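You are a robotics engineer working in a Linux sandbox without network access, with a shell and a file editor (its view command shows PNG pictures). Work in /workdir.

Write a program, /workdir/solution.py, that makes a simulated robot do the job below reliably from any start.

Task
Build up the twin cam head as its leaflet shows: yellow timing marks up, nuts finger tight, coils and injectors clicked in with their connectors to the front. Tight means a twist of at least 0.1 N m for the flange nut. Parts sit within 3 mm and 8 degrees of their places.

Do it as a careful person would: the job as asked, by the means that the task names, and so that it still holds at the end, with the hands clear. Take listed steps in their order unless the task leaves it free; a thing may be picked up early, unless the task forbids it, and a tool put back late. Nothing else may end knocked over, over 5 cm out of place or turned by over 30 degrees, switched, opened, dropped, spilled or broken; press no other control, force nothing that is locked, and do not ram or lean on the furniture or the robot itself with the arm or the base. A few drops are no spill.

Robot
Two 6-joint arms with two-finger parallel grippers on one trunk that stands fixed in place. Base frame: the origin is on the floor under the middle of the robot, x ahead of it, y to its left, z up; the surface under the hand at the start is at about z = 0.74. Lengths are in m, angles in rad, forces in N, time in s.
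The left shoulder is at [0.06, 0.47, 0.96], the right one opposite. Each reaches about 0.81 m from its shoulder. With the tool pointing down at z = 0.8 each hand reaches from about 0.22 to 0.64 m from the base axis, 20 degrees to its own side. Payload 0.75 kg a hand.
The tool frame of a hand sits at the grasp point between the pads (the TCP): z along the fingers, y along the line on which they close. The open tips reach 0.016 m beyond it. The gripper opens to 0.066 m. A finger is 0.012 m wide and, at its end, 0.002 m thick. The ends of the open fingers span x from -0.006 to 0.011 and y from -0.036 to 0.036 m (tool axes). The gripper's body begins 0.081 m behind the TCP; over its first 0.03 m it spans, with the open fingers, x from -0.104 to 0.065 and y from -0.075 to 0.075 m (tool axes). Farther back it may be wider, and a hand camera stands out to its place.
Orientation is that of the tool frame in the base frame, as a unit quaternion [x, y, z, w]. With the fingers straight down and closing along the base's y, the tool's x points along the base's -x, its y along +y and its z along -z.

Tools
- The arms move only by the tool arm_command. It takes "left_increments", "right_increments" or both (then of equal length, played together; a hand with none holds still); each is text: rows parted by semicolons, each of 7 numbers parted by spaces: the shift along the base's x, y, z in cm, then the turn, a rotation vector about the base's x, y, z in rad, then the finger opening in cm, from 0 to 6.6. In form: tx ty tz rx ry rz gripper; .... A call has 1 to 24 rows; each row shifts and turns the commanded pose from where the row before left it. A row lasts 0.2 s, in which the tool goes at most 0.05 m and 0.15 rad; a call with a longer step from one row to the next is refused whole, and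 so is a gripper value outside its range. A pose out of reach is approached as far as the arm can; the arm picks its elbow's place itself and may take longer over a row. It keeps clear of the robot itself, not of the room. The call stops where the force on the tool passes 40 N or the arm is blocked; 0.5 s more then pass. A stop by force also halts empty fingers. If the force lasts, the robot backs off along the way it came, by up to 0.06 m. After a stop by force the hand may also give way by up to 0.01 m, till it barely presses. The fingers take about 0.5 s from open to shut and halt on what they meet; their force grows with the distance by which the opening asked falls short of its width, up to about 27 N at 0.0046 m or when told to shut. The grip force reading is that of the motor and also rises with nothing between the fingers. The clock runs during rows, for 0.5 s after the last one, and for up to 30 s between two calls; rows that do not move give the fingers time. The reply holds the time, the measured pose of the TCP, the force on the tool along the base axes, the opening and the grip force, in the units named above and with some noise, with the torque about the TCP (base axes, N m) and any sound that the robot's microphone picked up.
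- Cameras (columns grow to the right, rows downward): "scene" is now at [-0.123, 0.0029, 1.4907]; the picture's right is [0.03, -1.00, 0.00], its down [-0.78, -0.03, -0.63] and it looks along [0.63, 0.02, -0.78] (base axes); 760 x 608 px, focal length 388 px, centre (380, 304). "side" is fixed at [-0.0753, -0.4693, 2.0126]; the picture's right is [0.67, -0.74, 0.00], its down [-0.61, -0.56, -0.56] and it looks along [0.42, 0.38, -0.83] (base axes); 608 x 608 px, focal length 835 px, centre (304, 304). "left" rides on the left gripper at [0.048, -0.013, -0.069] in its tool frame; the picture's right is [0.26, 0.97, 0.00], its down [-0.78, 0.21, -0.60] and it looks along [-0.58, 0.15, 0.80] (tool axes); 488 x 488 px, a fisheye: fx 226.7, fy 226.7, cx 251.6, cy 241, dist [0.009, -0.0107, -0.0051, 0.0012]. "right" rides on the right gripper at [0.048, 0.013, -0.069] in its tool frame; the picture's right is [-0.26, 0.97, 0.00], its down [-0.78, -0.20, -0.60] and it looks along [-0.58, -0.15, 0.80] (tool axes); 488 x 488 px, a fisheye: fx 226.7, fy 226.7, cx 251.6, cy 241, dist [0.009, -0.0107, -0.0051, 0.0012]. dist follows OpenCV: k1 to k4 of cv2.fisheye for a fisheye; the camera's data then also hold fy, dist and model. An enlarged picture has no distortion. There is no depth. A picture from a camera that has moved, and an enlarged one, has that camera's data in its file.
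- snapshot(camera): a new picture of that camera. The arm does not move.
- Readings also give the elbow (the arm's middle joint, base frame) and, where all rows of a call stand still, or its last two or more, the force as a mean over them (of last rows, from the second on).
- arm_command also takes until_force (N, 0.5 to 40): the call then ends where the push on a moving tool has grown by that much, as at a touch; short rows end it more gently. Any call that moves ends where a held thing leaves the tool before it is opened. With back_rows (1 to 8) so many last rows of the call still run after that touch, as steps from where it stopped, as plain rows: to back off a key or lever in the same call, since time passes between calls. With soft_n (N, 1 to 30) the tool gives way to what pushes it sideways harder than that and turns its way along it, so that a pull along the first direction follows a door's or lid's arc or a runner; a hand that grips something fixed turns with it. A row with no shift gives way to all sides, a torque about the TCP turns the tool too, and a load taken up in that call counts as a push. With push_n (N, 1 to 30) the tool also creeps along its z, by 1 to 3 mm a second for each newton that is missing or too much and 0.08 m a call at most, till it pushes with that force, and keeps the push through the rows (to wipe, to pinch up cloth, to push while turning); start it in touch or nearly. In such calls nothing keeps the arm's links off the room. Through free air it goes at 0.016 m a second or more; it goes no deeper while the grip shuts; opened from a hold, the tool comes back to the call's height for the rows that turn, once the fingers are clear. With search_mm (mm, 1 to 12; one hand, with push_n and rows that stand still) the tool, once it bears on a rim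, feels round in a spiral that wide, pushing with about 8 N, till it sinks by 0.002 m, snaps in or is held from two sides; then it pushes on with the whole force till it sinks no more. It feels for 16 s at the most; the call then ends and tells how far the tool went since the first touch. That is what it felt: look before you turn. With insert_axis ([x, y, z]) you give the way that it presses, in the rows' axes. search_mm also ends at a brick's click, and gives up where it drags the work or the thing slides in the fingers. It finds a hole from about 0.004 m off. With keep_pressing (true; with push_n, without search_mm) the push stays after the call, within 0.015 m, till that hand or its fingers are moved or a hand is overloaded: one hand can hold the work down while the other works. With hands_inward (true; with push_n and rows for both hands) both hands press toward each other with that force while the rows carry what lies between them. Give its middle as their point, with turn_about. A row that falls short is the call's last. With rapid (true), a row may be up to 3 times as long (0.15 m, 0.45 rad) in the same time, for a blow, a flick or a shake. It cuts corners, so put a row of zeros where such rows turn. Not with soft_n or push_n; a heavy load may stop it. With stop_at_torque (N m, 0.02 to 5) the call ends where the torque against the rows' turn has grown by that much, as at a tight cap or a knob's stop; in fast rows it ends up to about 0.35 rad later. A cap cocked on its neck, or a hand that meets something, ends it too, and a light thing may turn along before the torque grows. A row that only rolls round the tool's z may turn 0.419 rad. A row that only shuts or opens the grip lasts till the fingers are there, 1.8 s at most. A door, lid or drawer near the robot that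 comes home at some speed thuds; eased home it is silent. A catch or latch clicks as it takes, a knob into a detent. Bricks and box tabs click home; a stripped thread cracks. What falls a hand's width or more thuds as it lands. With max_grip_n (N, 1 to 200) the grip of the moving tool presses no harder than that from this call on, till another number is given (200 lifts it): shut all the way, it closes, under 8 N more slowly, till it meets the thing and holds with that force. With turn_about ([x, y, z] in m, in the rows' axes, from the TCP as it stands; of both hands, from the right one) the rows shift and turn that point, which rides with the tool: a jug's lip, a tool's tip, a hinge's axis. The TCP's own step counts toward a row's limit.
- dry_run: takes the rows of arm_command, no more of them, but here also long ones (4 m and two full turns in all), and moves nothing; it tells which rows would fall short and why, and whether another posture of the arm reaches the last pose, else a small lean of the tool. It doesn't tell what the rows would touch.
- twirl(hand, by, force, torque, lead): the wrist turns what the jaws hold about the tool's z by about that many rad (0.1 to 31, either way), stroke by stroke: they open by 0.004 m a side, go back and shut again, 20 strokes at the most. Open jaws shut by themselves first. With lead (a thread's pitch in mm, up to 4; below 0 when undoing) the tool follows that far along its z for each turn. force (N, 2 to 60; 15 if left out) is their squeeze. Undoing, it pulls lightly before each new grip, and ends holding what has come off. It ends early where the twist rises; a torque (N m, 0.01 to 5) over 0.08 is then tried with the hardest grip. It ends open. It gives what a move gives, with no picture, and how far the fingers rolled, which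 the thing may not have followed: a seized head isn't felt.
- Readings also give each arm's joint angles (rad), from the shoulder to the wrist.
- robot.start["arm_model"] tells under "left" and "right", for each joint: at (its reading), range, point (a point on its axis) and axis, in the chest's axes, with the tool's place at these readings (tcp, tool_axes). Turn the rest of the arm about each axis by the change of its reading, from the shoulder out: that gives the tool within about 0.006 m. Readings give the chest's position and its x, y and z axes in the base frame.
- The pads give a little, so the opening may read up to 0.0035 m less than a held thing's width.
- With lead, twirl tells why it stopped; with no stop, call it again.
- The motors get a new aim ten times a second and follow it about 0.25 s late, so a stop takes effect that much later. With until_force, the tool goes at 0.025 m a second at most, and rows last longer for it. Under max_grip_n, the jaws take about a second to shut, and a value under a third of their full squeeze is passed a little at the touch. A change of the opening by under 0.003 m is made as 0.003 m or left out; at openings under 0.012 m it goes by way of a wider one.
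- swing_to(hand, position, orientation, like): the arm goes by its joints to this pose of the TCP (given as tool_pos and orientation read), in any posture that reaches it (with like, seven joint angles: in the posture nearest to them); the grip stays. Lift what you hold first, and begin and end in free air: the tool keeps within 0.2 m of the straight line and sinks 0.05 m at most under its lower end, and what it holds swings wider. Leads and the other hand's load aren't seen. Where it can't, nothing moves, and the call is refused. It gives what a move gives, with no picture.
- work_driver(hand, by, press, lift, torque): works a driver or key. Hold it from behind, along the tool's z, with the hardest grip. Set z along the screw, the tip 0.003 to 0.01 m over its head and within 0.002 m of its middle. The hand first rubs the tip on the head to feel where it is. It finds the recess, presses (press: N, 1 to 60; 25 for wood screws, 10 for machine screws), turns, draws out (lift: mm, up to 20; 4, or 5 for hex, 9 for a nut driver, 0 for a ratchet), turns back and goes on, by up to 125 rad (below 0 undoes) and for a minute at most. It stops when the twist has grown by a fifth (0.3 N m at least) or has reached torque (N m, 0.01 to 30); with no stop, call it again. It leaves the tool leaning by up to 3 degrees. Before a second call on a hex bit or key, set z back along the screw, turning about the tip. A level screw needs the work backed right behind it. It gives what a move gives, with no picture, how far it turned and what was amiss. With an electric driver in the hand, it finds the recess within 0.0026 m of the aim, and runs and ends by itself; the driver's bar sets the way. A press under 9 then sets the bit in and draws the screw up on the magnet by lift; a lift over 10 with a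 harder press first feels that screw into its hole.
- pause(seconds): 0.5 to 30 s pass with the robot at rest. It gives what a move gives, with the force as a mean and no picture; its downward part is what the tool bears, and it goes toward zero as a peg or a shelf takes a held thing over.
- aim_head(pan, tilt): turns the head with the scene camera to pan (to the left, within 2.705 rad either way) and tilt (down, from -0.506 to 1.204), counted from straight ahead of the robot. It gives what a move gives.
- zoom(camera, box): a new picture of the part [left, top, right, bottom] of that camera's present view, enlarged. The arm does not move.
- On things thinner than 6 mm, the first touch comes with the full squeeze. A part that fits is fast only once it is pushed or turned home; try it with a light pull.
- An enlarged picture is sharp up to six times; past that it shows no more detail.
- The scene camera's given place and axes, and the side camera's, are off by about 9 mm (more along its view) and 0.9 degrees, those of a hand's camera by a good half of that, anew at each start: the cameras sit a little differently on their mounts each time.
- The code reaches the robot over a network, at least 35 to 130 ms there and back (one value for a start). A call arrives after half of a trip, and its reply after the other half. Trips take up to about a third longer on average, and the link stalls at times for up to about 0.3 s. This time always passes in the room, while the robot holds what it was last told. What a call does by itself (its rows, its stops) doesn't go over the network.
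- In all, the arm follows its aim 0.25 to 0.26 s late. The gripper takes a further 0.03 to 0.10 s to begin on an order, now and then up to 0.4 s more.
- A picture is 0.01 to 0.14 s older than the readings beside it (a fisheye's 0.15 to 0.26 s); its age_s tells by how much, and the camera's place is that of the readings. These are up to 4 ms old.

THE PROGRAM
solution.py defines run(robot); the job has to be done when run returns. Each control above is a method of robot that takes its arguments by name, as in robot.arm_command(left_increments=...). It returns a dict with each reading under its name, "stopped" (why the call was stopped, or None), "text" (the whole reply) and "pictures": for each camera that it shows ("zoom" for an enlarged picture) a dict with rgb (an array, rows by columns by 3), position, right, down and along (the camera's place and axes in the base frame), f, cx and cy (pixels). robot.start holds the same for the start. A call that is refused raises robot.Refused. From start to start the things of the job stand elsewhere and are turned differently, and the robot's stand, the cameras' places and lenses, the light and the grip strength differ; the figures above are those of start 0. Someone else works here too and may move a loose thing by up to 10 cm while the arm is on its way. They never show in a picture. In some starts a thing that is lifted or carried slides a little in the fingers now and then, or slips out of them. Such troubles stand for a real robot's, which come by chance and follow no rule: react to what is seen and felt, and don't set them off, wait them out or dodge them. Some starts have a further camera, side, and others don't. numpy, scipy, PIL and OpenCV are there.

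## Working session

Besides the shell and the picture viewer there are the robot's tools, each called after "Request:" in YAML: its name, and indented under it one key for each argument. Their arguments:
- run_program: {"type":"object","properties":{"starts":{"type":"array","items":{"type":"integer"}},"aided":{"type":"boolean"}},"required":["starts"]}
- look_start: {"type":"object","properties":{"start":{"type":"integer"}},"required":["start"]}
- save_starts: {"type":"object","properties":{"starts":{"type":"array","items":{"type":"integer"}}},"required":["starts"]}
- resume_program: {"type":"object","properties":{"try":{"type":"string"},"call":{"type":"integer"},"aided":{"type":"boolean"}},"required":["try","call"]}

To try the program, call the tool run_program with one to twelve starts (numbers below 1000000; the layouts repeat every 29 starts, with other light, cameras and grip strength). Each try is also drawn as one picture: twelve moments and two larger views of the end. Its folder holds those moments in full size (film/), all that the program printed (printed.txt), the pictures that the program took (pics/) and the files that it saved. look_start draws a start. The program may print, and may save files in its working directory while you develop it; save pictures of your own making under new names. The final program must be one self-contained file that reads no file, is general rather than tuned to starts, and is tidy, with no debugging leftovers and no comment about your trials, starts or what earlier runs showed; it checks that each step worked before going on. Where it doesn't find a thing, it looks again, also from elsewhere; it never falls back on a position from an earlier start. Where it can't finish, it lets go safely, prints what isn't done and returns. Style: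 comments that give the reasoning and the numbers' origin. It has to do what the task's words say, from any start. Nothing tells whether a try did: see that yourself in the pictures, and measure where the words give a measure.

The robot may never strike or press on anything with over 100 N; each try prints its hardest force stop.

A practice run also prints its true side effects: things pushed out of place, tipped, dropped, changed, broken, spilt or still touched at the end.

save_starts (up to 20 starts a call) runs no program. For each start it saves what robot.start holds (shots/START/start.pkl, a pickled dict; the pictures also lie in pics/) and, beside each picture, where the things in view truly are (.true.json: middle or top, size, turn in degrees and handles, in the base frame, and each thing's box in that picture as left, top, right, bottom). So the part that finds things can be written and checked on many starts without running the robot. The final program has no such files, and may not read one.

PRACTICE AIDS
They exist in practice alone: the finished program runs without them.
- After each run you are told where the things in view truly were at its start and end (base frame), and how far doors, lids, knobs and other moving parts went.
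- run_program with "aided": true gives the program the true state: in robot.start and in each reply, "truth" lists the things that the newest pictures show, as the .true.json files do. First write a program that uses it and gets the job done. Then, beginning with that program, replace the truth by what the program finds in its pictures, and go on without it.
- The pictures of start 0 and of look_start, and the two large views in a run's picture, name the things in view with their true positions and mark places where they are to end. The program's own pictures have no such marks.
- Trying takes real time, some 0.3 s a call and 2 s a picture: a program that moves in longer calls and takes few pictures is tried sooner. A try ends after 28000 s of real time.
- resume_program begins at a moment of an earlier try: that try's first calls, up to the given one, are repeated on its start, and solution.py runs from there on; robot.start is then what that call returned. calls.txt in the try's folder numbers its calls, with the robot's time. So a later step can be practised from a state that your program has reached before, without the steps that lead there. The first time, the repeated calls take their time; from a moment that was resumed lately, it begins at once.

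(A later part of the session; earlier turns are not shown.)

```bash
cd /workdir && cat src/e_arm.py
```

```text
# ---------------------------------------------------------------- the arms

class Calibration:
    """Where the hand truly is at given joint readings.  Nearly all of the error lies in the six
    joints' zeros, the arm's foot and the gripper's seat; these are learnt from the hand's pictures.

    The hand's frame lies midway between the middles of the fingertips, with the tool's axes."""

    DOUBTS = np.r_[np.array([2, 1.5, 2, 4, 3, 3]) * DEG, 13, 13, 5, np.array([0.4, 0.4, 1.2]) * DEG,
                   5, 5, 5, np.full(3, 1.2 * DEG)]
    REST = as_covariance([0.4] * 3 + [0.2 * DEG] * 3)      # what these 18 numbers leave unexplained
    TIPS = shift(5.5, 0, 15.5)

    def __init__(self, kinematics):
        self.kinematics = kinematics
        self.errors, self.covariance = np.zeros(18), np.diag(self.DOUBTS ** 2)
        self.sightings = []

    def parts(self):
        middle = pose((550, 0, 850))        # turning the foot about the work keeps its errors apart
        return middle @ from_six(self.errors[6:12]) @ inv(middle), self.TIPS @ from_six(self.errors[12:])

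    def predict(self, q):
        """The hand's pose, and how it changes (in its own axes) with each of the errors."""
        foot, seat = self.parts()
        tool, points, axes = self.kinematics.chain(q + self.errors[:6])
        T = foot @ tool @ seat
        points = apply(foot, np.vstack([points, [(550, 0, 850)] * 3]))
        axes = np.vstack([axes @ foot[:3, :3].T, np.eye(3)])
        R = T[:3, :3]
        turns = np.hstack([np.cross(axes, T[:3, 3] - points) @ R, axes @ R])
        return T, np.vstack([turns[:6], np.hstack([R, np.zeros((3, 3))]), turns[6:], np.eye(6)]).T

    def joints_for(self, hand, near):
        foot, seat = self.parts()
        q = self.kinematics.inverse(inv(foot) @ hand @ inv(seat), near + self.errors[:6])
        return None if q is None else q - self.errors[:6]

    def doubt(self, q):
        slopes = self.predict(q)[1]
        return slopes @ self.covariance @ slopes.T + self.REST

    def learn(self, q, hand, covariance):
        if len(self.sightings) >= 60:       # the most alike one goes, so that many postures keep their say
            del self.sightings[np.argmin([np.linalg.norm(s[0] - q) for s in self.sightings])]
        self.sightings.append((q, hand, np.linalg.inv(covariance + self.REST)))
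        for k in range(4 if len(self.sightings) < 8 else 1):
            normal, pull = np.diag(self.DOUBTS ** -2.0), -self.errors / self.DOUBTS ** 2
            for q, hand, weight in self.sightings:
                T, slopes = self.predict(q)
                miss = to_six(inv(T) @ hand)
                if k or len(self.sightings) >= 8:       # a picture that was misread loses its say
                    weight = weight / (1 + miss @ weight @ miss / 20)
                normal += slopes.T @ weight @ slopes
                pull += slopes.T @ weight @ miss
            self.covariance = np.linalg.inv(normal)
            self.errors = self.errors + self.covariance @ pull


class Trouble(Exception):
    """A step did not work out."""


class Drive:
    """The command of an arm's joints, and where it leaves them.

    Each joint is a spring with dry friction: it rests until its command has crossed a band whose
    middle is offset by the arm's weight.  The numbers are this type of arm's measured stiffness, sag and friction."""

    STIFFNESS = np.array([43, 265, 227, 37, 37, 10.4]) * 1000.0     # N mm per rad
    # The sag per mm of lever of the elbow, the wrist and the tool; the friction grows with it.
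    SAG = np.array([[0, 13.7, 0, 0, 0, 0], [0, 24, 24.7, 0, 0, 0], [0, 12.3, 12.7, 0, 17, 0]]) * 1e-6
    BAND, GROWTH = np.array([4.6, 1.4, 4.7, 1.7, 1.4, 5]) / 1000, np.array([0, 0.565, 0.33, 0, 0.4, 0])
    # Every shift lands a little off.  So does every turn, and that error stays till the next turn.
    SHIFT_SCATTER, TURN_SCATTER = 0.35, 0.003

    def __init__(self, kinematics, q):
        self.kinematics, self.load = kinematics, 0.0
        self.stray, self.scale = np.zeros(3), np.ones(6)
        self.covariance = np.diag(np.r_[np.zeros(9), 0.2, 0.05, 0.1, 0.2, 0.2, 0.1] ** 2)      # command, stray, scale
        self.lose(q)

    def slack(self, q):
        """The middle and the half width of each joint's band."""
        T, points, axes = self.kinematics.chain(q)
        levers = [np.sum(axes * np.cross(p - points, -Z), 1) for p in (points[2], points[4], T[:3, 3])]
        sag = -np.sum(self.SAG * levers, 0) - self.load * levers[2] / self.STIFFNESS
        return sag, (self.BAND + self.GROWTH * np.abs(sag)) * self.scale

    def strain(self, q):
        """The torque of the arm's weight and its load on the shoulder, in N m."""
        return -self.slack(q)[0][1] * self.STIFFNESS[1] / 1000

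    def to_joints(self, q):
        return np.linalg.inv(self.kinematics.jacobian(q)[1])

    def lead(self, q):
        """How far each joint's command lies from the middle of its band."""
        return self.command + self.to_joints(q)[:, 3:] @ self.stray - q - self.slack(q)[0]

    def forget(self, part, covariance):
        self.covariance[part], self.covariance[:, part] = 0, 0
        self.covariance[part, part] = covariance

    def lose(self, q):
        """The robot has changed the command by itself."""
        sag, band = self.slack(q)
        self.command = q + sag
        self.forget(slice(6), np.diag((2 * band + 0.005) ** 2))

    def carry(self, load, q):
        before = self.slack(q)[0]
        self.load = load
        self.covariance[:6, :6] += np.diag((0.3 * (self.slack(q)[0] - before)) ** 2)

    def sent(self, command, turned):
        drift = 0.0002 ** 2 + (0.003 * (command - self.command)) ** 2
        self.covariance += np.diag(np.r_[drift, np.zeros(3), np.full(6, 0.004 ** 2)])
        self.command = command
        if turned:
            self.stray = np.zeros(3)
            self.forget(slice(6, 9), np.eye(3) * self.TURN_SCATTER ** 2)

    def learn(self, q, ways):
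        """In free air every joint rests within its band, and one that has just crept along a known
        way (1 or -1) rests at its edge."""
        band, to_joints, lead = self.slack(q)[1], self.to_joints(q), self.lead(q)
        ways = np.where((ways == 0) & (np.abs(lead) > band), np.sign(lead), ways)
        used = np.flatnonzero(ways)
        slopes = np.c_[np.eye(6), to_joints[:, 3:], -np.diag(ways * band / self.scale)][used]
        noise = self.SHIFT_SCATTER ** 2 * to_joints[used, :3] @ to_joints[used, :3].T + 0.001 ** 2 * np.eye(len(used))
        miss, weight = (ways * band - lead)[used], np.linalg.inv(slopes @ self.covariance @ slopes.T + noise)
        note(surprise=(miss @ weight @ miss, len(used)))
        if miss @ weight @ miss > 40:       # either something bears on the arm or the command is off; the next move will tell
            self.covariance[used, used] += miss ** 2
            return
        gain = self.covariance @ slopes.T @ weight
        change = gain @ miss
        self.covariance -= gain @ slopes @ self.covariance
        self.command, self.stray = self.command + change[:6], self.stray + change[6:9]
        self.scale = np.clip(self.scale + change[9:], 0.6, 1.5)


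class Arm:
    """One arm with its gripper and camera."""

    def __init__(self, robot, side):
        self.robot, self.side, start = robot, side, robot.start
        chest = pose(np.array(start["chest position"]) * 1000, squared(np.array(start["chest axes"]).T))
        self.kinematics = Kinematics(start["arm_model"][side], chest)
        self.calibration = Calibration(self.kinematics)
        self.hand = Body("hand", np.eye(4))
        self.fingers = [Body("finger", np.eye(4), finger_shape(s), self.hand) for s in (-1, 1)]
        self.rest, self.rest_at = np.zeros(6), np.zeros(3)
        self.heard = ""         # the sounds since this was last cleared
        self.read(start)
        self.drive = Drive(self.kinematics, self.q)
        seen = start["pictures"][side]
        self.camera = Body("camera", inv(self.hand.T) @ camera_pose(seen), parent=self.hand)
        self.opening = min(self.width, 66.0)
        self.held = None
        self.random = np.random.default_rng(0)

    # -- where it is

    def read(self, reply):
        side = self.side
        self.reply = reply
        self.heard += str(reply.get("heard") or "")
        self.width = reply[side + "_gripper_width"] * 1000
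        self.force = np.array(reply[side + "_force"], float)
        for s, finger in zip((-1, 1), self.fingers):
            finger.T = shift(0, s * self.width / 2, 0)
        # The joint readings come in steps of 0.1 degree; the tool's position is ten times finer.
        q = np.array(reply[side + "_joint angles"])[JOINTS]
        tool = pose(np.array(reply[side + "_tool_pos"]) * 1000, Rotation.from_quat(reply[side + "_orientation"]).as_matrix())
        T, J = self.kinematics.jacobian(q)
        weighted = J.T * np.repeat([(0.0006 / 0.08) ** 2, 1], 3)
        self.q = q + np.linalg.solve(weighted @ J + np.eye(6), weighted @ difference(tool, T))
        T = self.calibration.predict(self.q)[0]
        self.hand.T = T @ from_six(self.rest_near(T))

    def rest_near(self, T):
        """What the last picture showed beyond the calibration holds only near where it was taken."""
        return self.rest * np.exp(-(np.linalg.norm(T[:3, 3] - self.rest_at) / 120) ** 2)

    def seen(self, covariance):
        """A picture has just put the hand where it truly is."""
        if covariance is not None:
            self.calibration.learn(self.q, self.hand.T.copy(), covariance)
        self.rest = to_six(inv(self.calibration.predict(self.q)[0]) @ self.hand.T)
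        self.rest_at = self.hand.T[:3, 3].copy()

    def joints_for(self, hand, near=None):
        return self.calibration.joints_for(hand @ inv(from_six(self.rest_near(hand))), self.q if near is None else near)

    # -- moving

    def play(self, steps, command, hold=2, opening=None, **options):
        """Send these steps of the commanded pose, which end at that command of the joints.  Given
        an opening, the fingers go there first."""
        rows = [np.r_[s[:3] / 10, s[3:]] for s in steps] + [np.zeros(6)] * hold
        if opening is not None:
            self.opening, rows = opening, [np.zeros(6)] + rows
        short = False
        for first in range(0, len(rows), 24):
            text = ";".join(" ".join(f"{v:.5f}" for v in (*row, self.opening / 10)) for row in rows[first:first + 24])
            self.read(self.robot.arm_command(**{self.side + "_increments": text}, **options))
            if self.held and self.width < min(self.held.widths) - 4.5:
                self.lost()
            if self.reply["stopped"]:
                log('   STOPPED', self.reply["stopped"], self.force)
                self.drive.lose(self.q)
                return False
            short |= "out of reach" in self.reply["text"]
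        self.drive.sent(command, np.abs(rows)[:, 3:].sum() > 0.01)
        if short:
            log('   SHORT')
            self.drive.lose(self.q)
        return True

    def lost(self):
        part, self.held = self.held, None
        part.attach(None)
        log('   LOST', part.name, six(to_six(part.T)), self.reply["stopped"], self.reply.get("heard"), 't', self.reply['t'])
        if not part.placed:         # it lies about where it came from, or else below
            near = np.linalg.norm((part.T - part.home)[:2, 3]) < 60
            part.T, part.fallen = part.home if near else part.on_bench(part.T, part.centre[:2]), True
        self.drive.carry(0.0, self.q)
        self.drive.lose(self.q)
        raise Trouble(f"the {part.name} slipped out of the fingers")

    def steps_through(self, commands, longest=49):
        poses = [self.kinematics.forward(c) for c in commands]
        steps = []
        for before, after in zip(poses, poses[1:]):
            step = difference(after, before)
            n = int(max(np.linalg.norm(step[:3]) / longest, np.linalg.norm(step[3:]) / 0.148)) + 1
            steps += [step / n] * n
        return steps

    def spared(self, poses):
        """Under a camshaft the shoulder stalls when it has to rise against more than 10.4 N m.  Beyond
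        9.8 N m it is kept from rising, and the elbow and wrist do the lifting by rolling the shaft."""
        def rolled(angle):
            return T @ self.held.T @ turn(angle * Y) @ inv(self.held.T)

        def shoulder(angle):
            found = self.joints_for(rolled(angle), q)
            return np.inf if found is None else found[1]

        q, roll, result = self.q, 0.0, []
        for k, T in enumerate(poses + poses[-1:] * 30):
            spare = 9.8 - self.drive.strain(q)
            if k >= len(poses) and (roll == 0 or spare < 0):
                break
            highest = q[1] - (0.008 + 0.016 * spare) * (spare > 0)
            low, roll = max(0.0, roll - 0.06), roll + 0.3
            if shoulder(low) >= highest:
                roll = low
            while roll - low > 1e-5:
                middle = (low + roll) / 2
                low, roll = (low, middle) if shoulder(middle) >= highest else (middle, roll)
            result.append(rolled(roll))
            q = self.joints_for(result[-1], q)
            if q is None:
                break
        return result

    def follow(self, poses, free=True, push=np.zeros(6), longest=49, **options):
        """Take the hand through these poses, one a row, with a steady push (N and N mm) if asked.
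        Each joint's slack is taken up as it sets off or turns back."""
        drive, path = self.drive, [self.q]
        commands, lead = [drive.command], drive.lead(self.q)
        poses = self.spared(poses) if drive.load > 3 else poses
        for T in poses:
            q = self.joints_for(T, path[-1])
            if q is None and T is not poses[-1]:        # as when it sets off from the very end of its reach
                continue
            if q is None or np.abs(q - path[-1]).max() > 0.9 or q[4] < min(0, self.q[4] - 0.1):     # the wrist must not fold over
                raise Trouble(f"the {self.side} arm does not reach {T[:3, 3].round()}")
            sag, band = drive.slack(q)
            lead = np.clip(np.clip(lead, -band, band) + band * (q - path[-1]) / 0.001, -band, band)
            commands.append(q + sag + lead + self.kinematics.jacobian(q)[1].T @ push / drive.STIFFNESS)
            path.append(q)
        done = self.play(self.steps_through(commands, longest), commands[-1], **options)
        if free and not done:
            raise Trouble(f"the {self.side} arm was stopped on its way")
        if free:                # a fast joint overshoots its edge
            gentle = np.abs(np.diff(path, axis=0)).max() < 0.03
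            drive.learn(self.q, np.sign(lead) * (gentle & (np.sign(lead) * (self.q - path[0]) > 0.003) & (np.abs(lead) >= band)))
        return done

    def go(self, *goals, pace=30.0, **options):
        """Straight from goal to goal at so many mm a row, easing in and out.  Under a load a jerk
        shows as a force, and the stop that follows would let the arm sag, so it goes slower then."""
        poses, before, pace = [], self.hand.T, min(pace, 13 if self.drive.load else pace)
        for goal in goals:
            way = difference(goal, before)
            rows = max(np.linalg.norm(way[:3]) / pace, np.linalg.norm(way[3:]) / min(0.11, pace / 150))
            n = int(np.ceil(rows + 1.5)) if rows > 0.3 else 1
            pacing = np.minimum(np.minimum(np.arange(n, 0, -1) / 3, np.arange(1, n + 1) / 2), 1)
            poses += [moved(before, way * s) for s in np.cumsum(pacing) / pacing.sum()]
            before = goal
        return self.follow(poses, longest=49 if self.drive.load > 3 else min(49, 1.6 * pace), **options)

    def orbit(self, start, point, angle, drop=0.0, **options):
        """Swing the hand from that pose round the vertical through a point."""
        n = int(abs(angle) / 0.125) + 2
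        pacing = np.minimum(np.minimum(np.arange(n, 0, -1), np.arange(1, n + 1)) / 2, 1)
        poses = [shift(z=-drop * s) @ about(point, angle * s) @ start for s in np.cumsum(pacing) / pacing.sum()]
        return self.follow(poses, **options)

    def slide(self, points, by, upright=0.5, pace=6.0, free=True, **options):
        """Shift these points of the hand by rows that don't turn, as they land the most precisely.
        Each row is the one of many that is expected to miss least, given the scatter and the slack;
        a miss in height counts `upright` times as much as one across."""
        drive, points = self.drive, np.reshape(points, (-1, 3))
        by = np.broadcast_to(by, points.shape)
        n = max(1, int(np.ceil(np.linalg.norm(by.mean(0)) / pace)))
        q, before, command, lead, steps = self.q, self.q, drive.command, drive.lead(self.q), []
        start = apply(self.calibration.predict(q)[0], points)
        band, to_joints = drive.slack(q)[1], drive.to_joints(q)
        errors = self.random.multivariate_normal(np.zeros(9), drive.covariance[:9, :9], 24, check_valid="ignore")
        errors[:, :6] /= np.maximum(errors[:, :6].std(0) / 0.002, 1)     # in great doubt it would stay put, and never learn
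        scatter = errors[:, :6] + np.c_[self.random.normal(0, drive.SHIFT_SCATTER, (24, 3)), errors[:, 6:]] @ to_joints.T
        scatter = np.vstack([scatter, -scatter])[:, None]
        weights = np.tile((1, 1, upright), len(points)) / np.sqrt(len(points))
        for k in range(1, n + 1):
            T, slopes = self.calibration.predict(q)
            wanted = start + by * k / n - apply(T, points)
            effect = np.vstack([T[:3, :3] @ (slopes[:3, :6] + np.cross(slopes[3:, :6].T, p).T) for p in points])
            to_joints, step = drive.to_joints(command)[:, :3], wanted.mean(0)
            for spread in (16, 8, 3, 1.2, 0.5):
                tries = np.vstack([step, step + self.random.normal(0, spread, (200, 3))])
                total = lead + scatter + tries @ to_joints.T
                misses = ((total - np.clip(total, -band, band)) @ effect.T - wanted.ravel()) * weights
                step = tries[np.argmin(np.sum(misses ** 2, 2).mean(0) + 0.001 * np.sum((tries - wanted.mean(0)) ** 2, 1))]
            total = lead + to_joints @ step
            lead = np.clip(total, -band, band)
            q = q + total - lead
            command = self.kinematics.inverse(shift(*step) @ self.kinematics.forward(command), command)
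            if command is None:
                raise Trouble(f"the {self.side} arm is at the end of its reach")
            steps.append(np.r_[step, 0, 0, 0])
        asked = command - drive.command
        done = self.play(steps, command, **options)
        note(slide=(by.mean(0), (apply(self.calibration.predict(q)[0], points) - start).mean(0), (apply(self.calibration.predict(self.q)[0], points) - start).mean(0), free))
        if done and free:       # the reading of a joint at rest wavers by 0.002 rad, and gives a little to its spring
            drive.learn(self.q, np.sign(asked) * (np.sign(asked) * (self.q - before - 0.08 * asked) > 0.002))
        return done

    def sink(self, points, goals, within, above=0.0, back=Z, tries=10):
        """Bring these points of the hand down to a little above their goals and that near across.
        The way is corrected while going down, since joints that keep their way are the most exact."""
        owed, before, rise = 0.0, np.inf, 0.0
        for k in range(tries):
            misses = np.reshape(goals - apply(self.hand.T, points), (-1, 3))
            across = misses - np.outer(misses @ back, back)
            height = -np.max(misses @ back) - above
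            off = np.linalg.norm(across.mean(0)) > within * (1 + (k / tries) ** 2)
            if not off and -1.0 < height < 1.3:
                return True
            owed, before = (owed - rise) * (height > before + rise / 5 and rise < 0), height
            rise = -max(height * 0.6, min(height, 2.5)) if height > 0.5 else 0.5 - height + 2.5 * (off and k < tries - 2)
            if owed > 9 or not self.slide(points, across + rise * back):      # more than friction can swallow: it is blocked
                break
        return False

    def press(self, point, down, round=0.0, over=None):
        """Push down at a point of the hand with so many N, and sideways in a circle with so many.  Given
        a pose, the hand is drawn back over it.  A plain shift would skid outwards, as the wrist gives way
        more than the shoulder; and of what the shoulder and elbow are asked, four fifths arrive."""
        q = self.q if over is None else self.joints_for(shift(z=self.hand.T[2, 3] - over[2, 3]) @ over)
        q = self.q if q is None else q
        drive, (T, J) = self.drive, self.kinematics.jacobian(q)
        (sag, band), lever = drive.slack(q), apply(self.hand.T, point) - self.hand.T[:3, 3] + T[:3, :3] @ Calibration.TIPS[:3, 3]
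        angles = np.arange(9) * np.pi / 4 if round else []
        commands = [drive.command]
        for force in [(0, 0, -down / 2), *[(round * np.cos(a), round * np.sin(a), -down) for a in angles], (0, 0, -down)]:
            spring = J.T @ np.r_[force, np.cross(lever, force)] / drive.STIFFNESS / (1, 0.8, 0.8, 1, 1, 1)
            commands.append(q + sag + spring + np.clip(5 * spring, -band, band))
        return self.play(self.steps_through(commands), commands[-1])

    def snap_in(self, point, forces):
        """Push down harder and harder till a snap is heard, then ease off."""
        start = self.hand.T
        for force in forces:
            if "snap" not in self.heard:
                self.press(point, force, over=start)
                log('   press', force, six(difference(self.hand.T, start)), self.force, self.heard)
        self.press(point, 1, over=start)

    def bear(self, load):
        """Stand still with the joints' springs carrying so many N at the fingers, and no more."""
        self.drive.carry(load, self.q)
        commands = [self.drive.command, self.q + self.drive.slack(self.q)[0]]
        return self.play(self.steps_through(commands), commands[-1])

    def grip(self, opening, **options):
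        return self.play([], self.drive.command, opening=opening, **options)

    # -- looking

    def snapshot(self):
        """The picture is a quarter of a second old, so the arm must have come to rest first."""
        self.read(self.robot.pause(seconds=0.5))
        return View(self.robot.snapshot(camera=self.side)["pictures"][self.side], self.camera)

    def zoom(self, view, middle, span):
        return zoom(self.robot, self.side, view, middle, span)


def camera_pose(picture):
    axes = np.array([picture["right"], picture["down"], picture["along"]]).T
    return pose(np.array(picture["position"]) * 1000, squared(axes))


def zoom(robot, name, view, middle, span):
    """An enlarged picture, so many pixels of the view wide, round that pixel."""
    half = np.array([1, view.size[1] / view.size[0]]) * span / 2
    middle = np.clip(middle, half, view.size - half)
    box = [float(v) for v in np.r_[middle - half, middle + half]]
    return View(robot.zoom(camera=name, box=box)["pictures"]["zoom"], view.camera)
```

```bash
cd /workdir && awk '/===== fit_nut/{f=1} f' runs/078_start105/log.txt | cut -c1-200 | head -190; cat exp/n2.py; cat exp/base.py
```

```text
===== fit_nut [ 70. -95. 136.] attempt 0 t 1072.6 call 603
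   seam [836.  282.7] [ 76.  282.7] 885.3 885.3 [760 608]
  [v053]  spot nut 0.65 [ 0.49 -0.48  0.   -0.   -0.    1.75]
 strokes (np.float64(-0.008999999999999984), 58) 38.0
 grasp nut left merit inf tool [ 0.81  0.   -0.59] [4.28 0.   7.74]
 grasp nut left merit -1.04 tool [ 0.81  0.   -0.59] [4.28 0.   7.74]
 grasp nut right merit 0.95 tool [ 0.  0. -1.] [0.  0.  5.5]
   guess 0 0.64
   guess 1 0.59
  [v054]  look nut marks None part 0.67 0.61 [-0.07 -0.37  0.17 -0.05  0.04 -1.67] hand [0. 0. 0. 0. 0. 0.]
  at [-0.1  -0.58  0.21 -0.45  0.69 -0.07]
  grip 12.2 [ 0.59 -0.36  0.05 -0.49  0.74 -0.01] 33.1
  lifted [ 0.11 -0.87 24.91 -0.66  1.08 -0.05] [-0.2 -1.  -4.3] t 1095.5 call 617
 put down nut 0 [340.    0.  739.8] lean 0 tool [ 0.01 -0.01 -1.  ]
   guess 0 0.67
   guess 1 0.63
   guess 2 0.59
   guess 3 0.48
   guess 4 0.61
   guess 5 0.53
   guess 6 0.60
  [v055]  look nut marks None part 0.71 0.73 [ 0.24 -0.01  0.75  0.13  0.25  0.2 ] hand [0. 0. 0. 0. 0. 0.]
   lower [-0.32 -0.25  3.09  0.2  -0.2   0.23] 1.6
   lower [-0.34 -0.22  1.13  0.22 -0.2   0.23] 5.2
   lower [ 0.38  0.6   1.11 -0.09 -0.    0.19] 5.2
   seam [836.  282.7] [ 76.  282.7] 885.3 885.3 [760 608]
   changed nut [340.38   0.6  746.3 ] 1.00
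  [v056]  spot nut 0.69 [ 0.29 -1.04 -0.   -0.   -0.01 -0.67]
 grasp nut left merit 0.77 tool [ 0.81  0.   -0.59] [4.28 0.   7.74]
 grasp nut left merit 0.77 tool [ 0.81  0.   -0.59] [4.28 0.   7.74]
   sighted left 0 0.71 found 74 surprise 8 [-0.93  0.03  0.6   0.44  0.15 -0.42] 
   guess 0 0.78
  [v057]  look nut marks 0.69 part 0.79 0.72 [1.36 0.38 0.18 0.03 0.05 1.12] hand [ 0.23 -0.07 -0.38 -0.01 -0.08 -0.02]
  at [-0.03 -0.67  0.39  0.59  0.16 -0.27]
  grip 12.2 [ 0.22 -1.09  0.51  0.61  0.25 -0.25] 32.9
  lifted [-0.7  -1.02 24.42  0.34  0.25 -0.27] [ 4.7 -4.  -6.5] t 1137.2 call 643
   sighted left 0 0.78 found 194 surprise 36 [-0.91  1.83  1.94  0.18  0.01 -0.03] 
   guess 0 0.54
   guess 1 0.58
   guess 2 0.60
   guess 3 0.63
   guess 4 0.62
   guess 5 0.44
   guess 6 0.35
  [v058]  look nut marks 0.75 part 0.58 0.65 [-1.07 -0.05  0.5  -0.2  -1.97 -0.42] hand [-0.02  0.07  0.2  -0.03  0.   -0.04]
  go miss [-1.79  0.59 -6.13  0.15  0.11 -0.  ]
TROUBLE the left arm is at the end of its reach 
===== fit_nut [ 70. -95. 136.] attempt 1 t 1154.5 call 654
 strokes (np.float64(-0.008499999999999983), 57) 38.0
 grasp nut left merit inf tool [ 0.81  0.   -0.59] [4.28 0.   7.74]
   sighted left 1 0.78 found 152 surprise 124 [-1.16  4.03  3.17 -0.14  0.08 -0.01] REFUSED
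   guess 0 0.55
   guess 1 0.58
   guess 2 0.65
   guess 3 0.66
   guess 4 0.58
   guess 5 0.46
   guess 6 0.43
  [v059]  look nut marks None part 0.61 0.60 [-1.94  0.1  -0.55  0.51 -1.12 -0.23] hand [0. 0. 0. 0. 0. 0.]
TROUBLE forced 
===== fit_nut [ 70. -95. 136.] attempt 2 t 1159.1 call 658
 put down nut 6 [390.  340.  739.8] lean 0 tool [ 0.    0.77 -0.64]
   sighted left 0 0.74 found 59 surprise 2 [-0.12  0.21  0.05 -0.16 -0.23 -0.19] 
   guess 0 0.64
   guess 1 0.75
  [v060]  look nut marks 0.74 part 0.74 0.68 [ 0.34  0.07 -0.37 -0.19  1.23 -0.25] hand [ 0.05 -0.08 -0.03  0.02  0.01  0.02]
   lower [ 3.54  6.15 12.23  2.03  0.67  0.42] 2.4
   lower [6.5  3.53 6.56 2.08 0.64 0.4 ] 3.3
   lower [9.02 1.5  3.69 2.01 0.47 0.47] 3.0
   lower [12.25 -0.81  1.93  1.83  0.18  0.58] 2.4
   lower [15.24 -3.44  0.04  1.84  0.18  0.39] 3.5
   lower [18.05 -5.32 -0.19  2.13  0.12  0.65] 4.8
   seam [836.  282.7] [ 76.  282.7] 885.3 885.3 [760 608]
   changed nut [408.05 334.68 746.3 ] 0.98
  [v061]  spot nut 0.64 [-0.36  0.68  0.01 -0.01 -0.    1.35]
 strokes (np.float64(-0.008999999999999984), 58) 38.0
 grasp nut left merit inf tool [ 0.81  0.   -0.59] [4.28 0.   7.74]
 grasp nut left merit 0.51 tool [ 0.81  0.   -0.59] [4.28 0.   7.74]
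 grasp nut left merit 0.51 tool [ 0.81  0.   -0.59] [4.28 0.   7.74]
 grasp nut right merit -1.04 tool [ 0.  0. -1.] [0.  0.  5.5]
 righting nut left -2 360 200 merit 0.59 tool [-0.01  0.53 -0.85] closing [1.   0.02 0.  ] at [ 0.86 -0.    5.62] lean 0
   sighted left 0 0.79 found 113 surprise 3 [-0.04  0.2   0.08  0.33  0.11  0.16] 
   guess 0 0.55
   guess 1 0.59
  [v062]  look nut marks 0.79 part 0.59 0.53 [-0.43 -0.31 -0.07  0.01  0.05 -0.04] hand [-0.07 -0.16  0.28  0.04  0.08  0.02]
  at [ 0.02 -0.42  0.39 -0.1   0.35 -0.39]
  grip 12.2 [-0.2  -0.07  0.17  0.05  0.42 -0.38] 32.7
  lifted [-0.71  0.68 24.46  0.33  0.57 -0.24] [ 6.7 -2.7 -4.6] t 1216.8 call 688
 put down nut 0 [390.  340.  739.8] lean 0 tool [-0.46  0.26 -0.85]
   STOPPED stopped in row 21 (left hand): the force on the tool passed its limit at 55 N (the readings are from after the stop); the commanded pose is now the measured one [-5.6  2.2 -0.4]
TROUBLE the left arm was stopped on its way 
===== fit_nut [ 70. -95. 136.] attempt 3 t 1221.8 call 689
 put down nut 0 [390.  340.  739.8] lean 0 tool [-0.46  0.26 -0.85]
   STOPPED stopped in row 9 (left hand): the force on the tool passed its limit at 55 N (the readings are from after the stop); the commanded pose is now the measured one [ 1.6 -1.2  0. ]
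TROUBLE the left arm was stopped on its way 
===== fit_nut [ 70. -95. 136.] attempt 4 t 1226.2 call 691
 put down nut 0 [390.  340.  739.8] lean 0 tool [-0.46  0.26 -0.85]
   STOPPED stopped in row 10 (left hand): the force on the tool passed its limit at 64 N (the readings are from after the stop); the commanded pose is now the measured one [-6.4  3.8 -0.7]
TROUBLE the left arm was stopped on its way 
===== fit_nut [ 70. -95. 136.] attempt 5 t 1230.8 call 693
 put down nut 0 [390.  340.  739.8] lean 0 tool [-0.46  0.26 -0.85]
   STOPPED stopped in row 8 (left hand): the force on the tool passed its limit at 45 N (the readings are from after the stop); the commanded pose is now the measured one [-3.8  1.  -0.8]
TROUBLE the left arm was stopped on its way 
===== fit_nut [ 70. -95. 136.] attempt 6 t 1235.0 call 695
 put down nut 0 [390.  340.  739.8] lean 0 tool [-0.46  0.26 -0.85]
   STOPPED stopped in row 8 (left hand): the force on the tool passed its limit at 40 N (the readings are from after the stop); the commanded pose is now the measured one [-0.9  0.3 -0.7]
TROUBLE the left arm was stopped on its way 
===== fit_nut [ 70. -95. 136.] attempt 7 t 1239.2 call 697
 put down nut 0 [390.  340.  739.8] lean 0 tool [-0.46  0.26 -0.85]
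   STOPPED stopped in row 8 (left hand): the force on the tool passed its limit at 47 N (the readings are from after the stop); the commanded pose is now the measured one [-1.3  0.5 -1.3]
TROUBLE the left arm was stopped on its way 
===== fit_nut [ 70. -95. 136.] attempt 8 t 1243.3 call 699
 put down nut 0 [390.  340.  739.8] lean 0 tool [-0.46  0.26 -0.85]
   sighted left 0 0.77 found 48 surprise 1 [ 0.21 -0.27 -0.02 -0.14 -0.04  0.01] 
   guess 0 0.72
  [v063]  look nut marks 0.77 part 0.71 0.68 [ 0.38 -0.18 -0.02  0.03  0.05 -0.38] hand [-0.03 -0.02 -0.    0.01 -0.    0.  ]
   lower [ 1.66 -1.05  3.38  0.18 -0.1   0.12] 2.0
   lower [ 2.05 -1.38 -0.1   0.18 -0.06  0.12] 2.3
   lower [ 2.93 -1.47 -0.05  0.25 -0.06  0.1 ] 8.8
   seam [836.  282.7] [ 76.  282.7] 885.3 885.3 [760 608]
   changed nut [392.93 338.53 746.3 ] 0.95
  [v064]  spot nut 0.59 [-0.25  0.28 -0.01 -0.01 -0.   -1.99]
 strokes (np.float64(-0.008999999999999984), 58) 38.0
 grasp nut left merit inf tool [ 0.81  0.   -0.59] [4.28 0.   7.74]
 grasp nut left merit 0.47 tool [ 0.81  0.   -0.59] [4.28 0.   7.74]
 grasp nut left merit 0.47 tool [ 0.81  0.   -0.59] [4.28 0.   7.74]
 grasp nut right merit -1.04 tool [ 0.  0. -1.] [0.  0.  5.5]
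 righting nut left -2 360 230 merit 0.58 tool [ 0.02  0.53 -0.85] closing [ 1.   -0.03  0.  ] at [ 0.43 -0.75  5.62] lean 0
   sighted left 0 0.82 found 100 surprise 1 [ 0.52 -0.03  0.16  0.09 -0.15  0.15] 
   guess 0 0.61
   guess 1 0.63
  [v065]  look nut marks 0.82 part 0.61 0.58 [ 0.36 -0.19  0.01  0.04  0.02  2.21] hand [ 0.01  0.05 -0.03  0.02  0.   -0.01]
  at [-0.19  0.01 -0.19 -0.69 -0.09  0.33]
  grip 12.2 [-0.07  0.48  0.17 -0.5  -0.14  0.42] 32.9
  lifted [ 0.08  1.54 25.45 -0.73 -0.17  0.42] [ 5.9 -3.6 -4.8] t 1290.1 call 725
 put down nut 0 [390.  340.  739.8] lean 0 tool [-0.    0.52 -0.85]
   sighted left 0 0.86 found 69 surprise 2 [-0.03  0.42 -0.18  0.14 -0.1   0.22] 
   guess 0 0.62
   guess 1 0.75
  [v066]  look nut marks 0.86 part 0.76 0.74 [ 0.05 -0.92 -0.61 -2.08 -0.35  1.15] hand [ 0.05  0.01  0.02 -0.03  0.02 -0.01]
   lower [ 0.2   0.8   4.72 -0.82 -0.58 -0.02] 2.7
   lower [-1.17  1.7   1.79 -0.8  -0.39 -0.16] 3.5
   lower [-2.18  2.45 -0.42 -0.49 -0.02 -0.06] 4.2
   lower [-2.05  2.5  -0.39 -0.48 -0.13  0.03] 7.9
   seam [836.  282.7] [ 76.  282.7] 885.3 885.3 [760 608]
   changed nut [387.95 342.5  746.3 ] 0.99
  [v067]  spot nut 0.58 [-0.24 -0.33 -0.   -0.01 -0.01 -1.05]
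 grasp nut left merit 0.44 tool [ 0.81  0.   -0.59] [4.28 0.   7.74]
 grasp nut left merit 0.44 tool [ 0.81  0.   -0.59] [4.28 0.   7.74]
   sighted left 0 0.67 found 59 surprise 11 [-0.79 -0.12 -0.01 -0.47  0.04 -0.5 ] 
   guess 0 0.76
  [v068]  look nut marks 0.66 part 0.75 0.68 [-0.58  0.26 -0.04  0.02  0.02  1.24] hand [0.02 0.09 0.11 0.02 0.05 0.04]
  at [-1.04  0.17 -0.19 -0.09  0.34 -0.21]
  grip 12.2 [ 0.29 -0.06 -0.39 -0.24 -0.08 -0.37] 32.7
  lifted [-0.31  1.09 23.69 -0.44 -0.22 -0.42] [ 4.7 -2.8 -5.1] t 1324.2 call 750
   sighted left 0 0.75 found 180 surprise 14 [-0.59  0.91  1.26  0.2   0.02  0.07] 
   guess 0 0.55
   guess 1 0.62
   guess 2 0.67
   guess 3 0.59
   guess 4 0.65
   guess 5 0.48
   guess 6 0.41
  [v069]  look nut marks 0.71 part 0.64 0.65 [ 0.15  0.25 -0.09  0.09 -1.74  0.51] hand [-0.03 -0.04  0.1  -0.05 -0.05 -0.08]
  go miss [-1.52 -0.91 -1.8  -0.41  0.37  0.03]
   poised [0.61 0.06 2.2 ]
   down [0.32 0.22 1.77] 0.5
  ENTER False [ 0.12  0.37  1.77 -0.24  0.37 -0.37] call 767
   sighted left 0 0.73 found 181 surprise 46 [-0.81  2.62  1.46 -0.13  0.01 -0.01] 
   guess 0 0.44
   guess 1 0.53
   guess 2 0.63
   guess 3 0.37
   guess 4 0.60
   guess 5 0.39
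   guess 6 0.51
  [v070]  look nut marks 0.71 part 0.60 0.65 [-0.42  0.06  0.18  1.38 -4.13 -0.89] hand [ 0.25  0.04  0.05 -0.01  0.13 -0.01]
TROUBLE the nut has slid in the fingers 
===== fit_nut [ 70. -95. 136.] attempt 9 t 1353.6 call 771
 put down nut 10 [390.   341.13 741.3 ] lean 10 tool [-0.02 -0.61 -0.79]
   sighted left 0 0.68 found 80 surprise 4 [-0.6   0.62  0.72  0.3  -0.03 -0.04] 
   guess 0 0.62
   guess 1 0.71
  [v071]  look nut marks 0.67 part 0.72 0.71 [ 0.43 -0.01 -0.36 -0.56  1.41 -0.53] hand [ 0.24 -0.21 -0.07 -0.03  0.03 -0.01]
   lower [-0.71 -0.18  5.49  0.04  0.67  0.15] 2.8
   lower [ 0.57 -0.12  4.16  0.11  0.07 -0.04] 3.2
   lower [ 0.05 -0.92  2.57  0.11  0.    0.06] 2.4
   lower [-1.26 -0.89  0.59  0.18  0.29 -0.14] 3.3
   lower [-0.81 -1.41  0.04  0.01 -0.   -0.2 ] 4.9
   seam [836.  282.7] [ 76.  282.7] 885.3 885.3 [760 608]
def experiment(robot):
    _cg=Cell.check_grip; count={}
    def cg(self,arm,doubts):
        _cg(self,arm,doubts); p=arm.held
        if p in self.nuts:
            k=self.nuts.index(p); count[k]=count.get(k,0)+1
            if (k,count[k]) in ((0,2),(2,1)): p.ready=False; raise Trouble('forced')
    Cell.check_grip=cg
    c=Job(robot); c.survey(); c.calibrate(); checkpoint(c,'cal'); whole(c)


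def draw(view,fit,scale=1.5):
    im=cv2.resize(view.rgb,None,fx=scale,fy=scale,interpolation=cv2.INTER_CUBIC)
    for e in fit.edges:
        if e.view is not view: continue
        for p,a,o,s in zip(e.pixels,e.along,e.offset,e.strength):
            c=(0,255,0) if abs(o)<1 and s>0.15 else (255,0,255)
            p1=((p+0.5-a*1.2)*scale-0.5)*16; p2=((p+0.5+a*1.2)*scale-0.5)*16
            cv2.line(im,tuple(np.round(p1).astype(int)),tuple(np.round(p2).astype(int)),c,1,cv2.LINE_AA,4)
    return im
NSHOW=[0]; MAXBAD=[1]; DUMP=(); CELL=[None]
def show(fit,tag):
    vs=list(dict.fromkeys(e.view for e in fit.edges)); NSHOW[0]+=1; log('  [v%03d]'%NSHOW[0],end='')
    if vs and DUMP and tag in DUMP:
        v=vs[-1]; b=[e.body for e in fit.edges if e.body.name==tag and e.body in fit.free]
        c=CELL[0]
        if b and c and (b[0].parent is c.left.hand or not b[0].placed): pickle.dump(dict(held=b[0].parent is c.left.hand,hand=c.left.hand.T,head=c.head.T,truth=nut_truth(c,c.left,b[0].centre),pic=dict(rgb=v.rgb,f=v.f,cx=v.centre[0],cy=v.centre[1],dist=v.dist,model='fisheye' if v.dist is not None else ''),cam=v.camera.world,part=b[0].world,
            fingers=[f.world for a in (CELL[0].left,CELL[0].right) for f in a.fingers]),open('d%03d_%s.pkl'%(NSHOW[0],tag),'wb'))
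    if vs: cv2.imwrite('v%03d_%s.jpg'%(NSHOW[0],tag),np.hstack([draw(v,fit,732/v.rgb.shape[0])[:730] for v in vs])[...,::-1])
def six(d): return np.r_[d[:3],d[3:]/DEG].round(2)
def nut_truth(c,arm,at):
    if 'truth' not in c.robot.start: return ''
    at=apply(shift(595,125,740)@inv(c.head.T),at)
    tr=[t for t in c.robot.snapshot(camera=arm.side).get('truth',[]) if 'flange nut' in t['name']]
    if not tr: return None
    t=min(tr,key=lambda t:np.linalg.norm(np.array(t['centre'])*1000-at)); return np.array(t['centre'])*1000-at,t['tilt'],t['yaw']
def film(c,tag,at,reach=120):
    v=c.scene.view(at,reach); NSHOW[0]+=1; cv2.imwrite('v%03d_%s.jpg'%(NSHOW[0],tag),v.rgb[...,::-1])
def whole(c,first=0,last=99,skip=()):
    CELL[0]=c; bad=[]
    for k,s in enumerate(c.steps()):
        if first<=k<=last and k not in skip:
            try: c.do(*s)
            except Trouble as t:
                print('FAILED',k,t); log('FAILED',k,t); bad.append(k)
                if len(bad)>MAXBAD[0] or 8<=k<=11: break
                s[1].placed=True
            checkpoint(c,'s%02d'%k)
    c.leave(); film(c,'end',c.head.T[:3,3]+100*Z,170); print('ALL DONE' if not bad else 'NOT DONE',bad)
def truth_of(c,part):
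    if 'truth' not in c.robot.start: return ''
    at=apply(shift(595,125,740)@inv(c.head.T),part.centre); key={'camshaft':'camshaft','tappet':'tappet','bridge':'bridge','nut':'flange nut'}.get(part.name,part.name)
    r=c.robot.snapshot(camera='scene'); NSHOW[0]+=1; cv2.imwrite('v%03d_trouble.jpg'%NSHOW[0],np.asarray(r['pictures']['scene']['rgb'])[...,::-1])
    tr=sorted([t for t in r.get('truth',[]) if key in t['name']],key=lambda t:np.linalg.norm(np.array(t['centre'])*1000-at))[:2]
    return 'v%03d'%NSHOW[0],at.round(),[(np.array(t['centre'])*1000,t['tilt'],t['yaw']) for t in tr]
def report(t): pass
def dump_case(c,wanted,overview):
    if any(p.fallen for p in c.parts()):
        c.case=dict(wanted=wanted,overview=overview); checkpoint(c,'case%d'%c.robot.n); del c.case
def _gs(s): return {k:v for k,v in s.__dict__.items() if k not in('smooth','fields')}
def dump_site(c,part,views,middle,loose):
    n=c.robot.n; others=c.others(*[b for b in c.parts() if b.fallen]); truth=c.robot.snapshot(camera='scene').get('truth')
    pickle.dump(dict(part=part.name,T=part.T,middle=middle,loose=loose,head=c.head.T,truth=truth,others=[(b.name,b.T) for b in others],views=[(v.rgb,v.f,v.centre,v.camera.T,v.dist) for v in views]),open('site%d.pkl'%n,'wb')); log('   [site%d]'%n,end='')
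```

```bash
cd /workdir && ls runs/078_start105 | grep -v '^v[0-9]' | head -50; sed -n 686,702p runs/078_start105/calls.txt | cut -c1-420; tail -5 runs/078_start105/printed.txt
```

```text
calls.txt
ck_cal.pkl
ck_case416.pkl
ck_case463.pkl
ck_case787.pkl
ck_case823.pkl
ck_case879.pkl
ck_case991.pkl
ck_s00.pkl
ck_s01.pkl
ck_s02.pkl
ck_s03.pkl
ck_s04.pkl
ck_s05.pkl
ck_s06.pkl
ck_s07.pkl
ck_s08.pkl
ck_s09.pkl
ck_s10.pkl
ck_s11.pkl
ck_s12.pkl
ck_s13.pkl
ck_s14.pkl
ck_s15.pkl
ck_s16.pkl
ck_s17.pkl
ck_s18.pkl
ck_s19.pkl
film
film.png
log.pkl
log.txt
pics
printed.txt
site1000.pkl
site1011.pkl
site1023.pkl
site1035.pkl
site1046.pkl
site1057.pkl
site1071.pkl
site1082.pkl
site424.pkl
site472.pkl
site484.pkl
site796.pkl
site832.pkl
site888.pkl
site899.pkl
site911.pkl
686 1213.3 s arm_command
687 1214.8 s arm_command
688 1216.8 s arm_command
689 1221.8 s arm_command
690 1223.8 s arm_command
691 1226.2 s arm_command
692 1228.2 s arm_command
693 1230.8 s arm_command
694 1232.8 s arm_command
695 1235.0 s arm_command
696 1237.0 s arm_command
697 1239.2 s arm_command
698 1241.2 s arm_command
699 1243.3 s arm_command
700 1245.4 s arm_command
701 1248.4 s arm_command
702 1249.5 s pause
FAILED 12 the nut could not be fitted
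NOT DONE [12]
```

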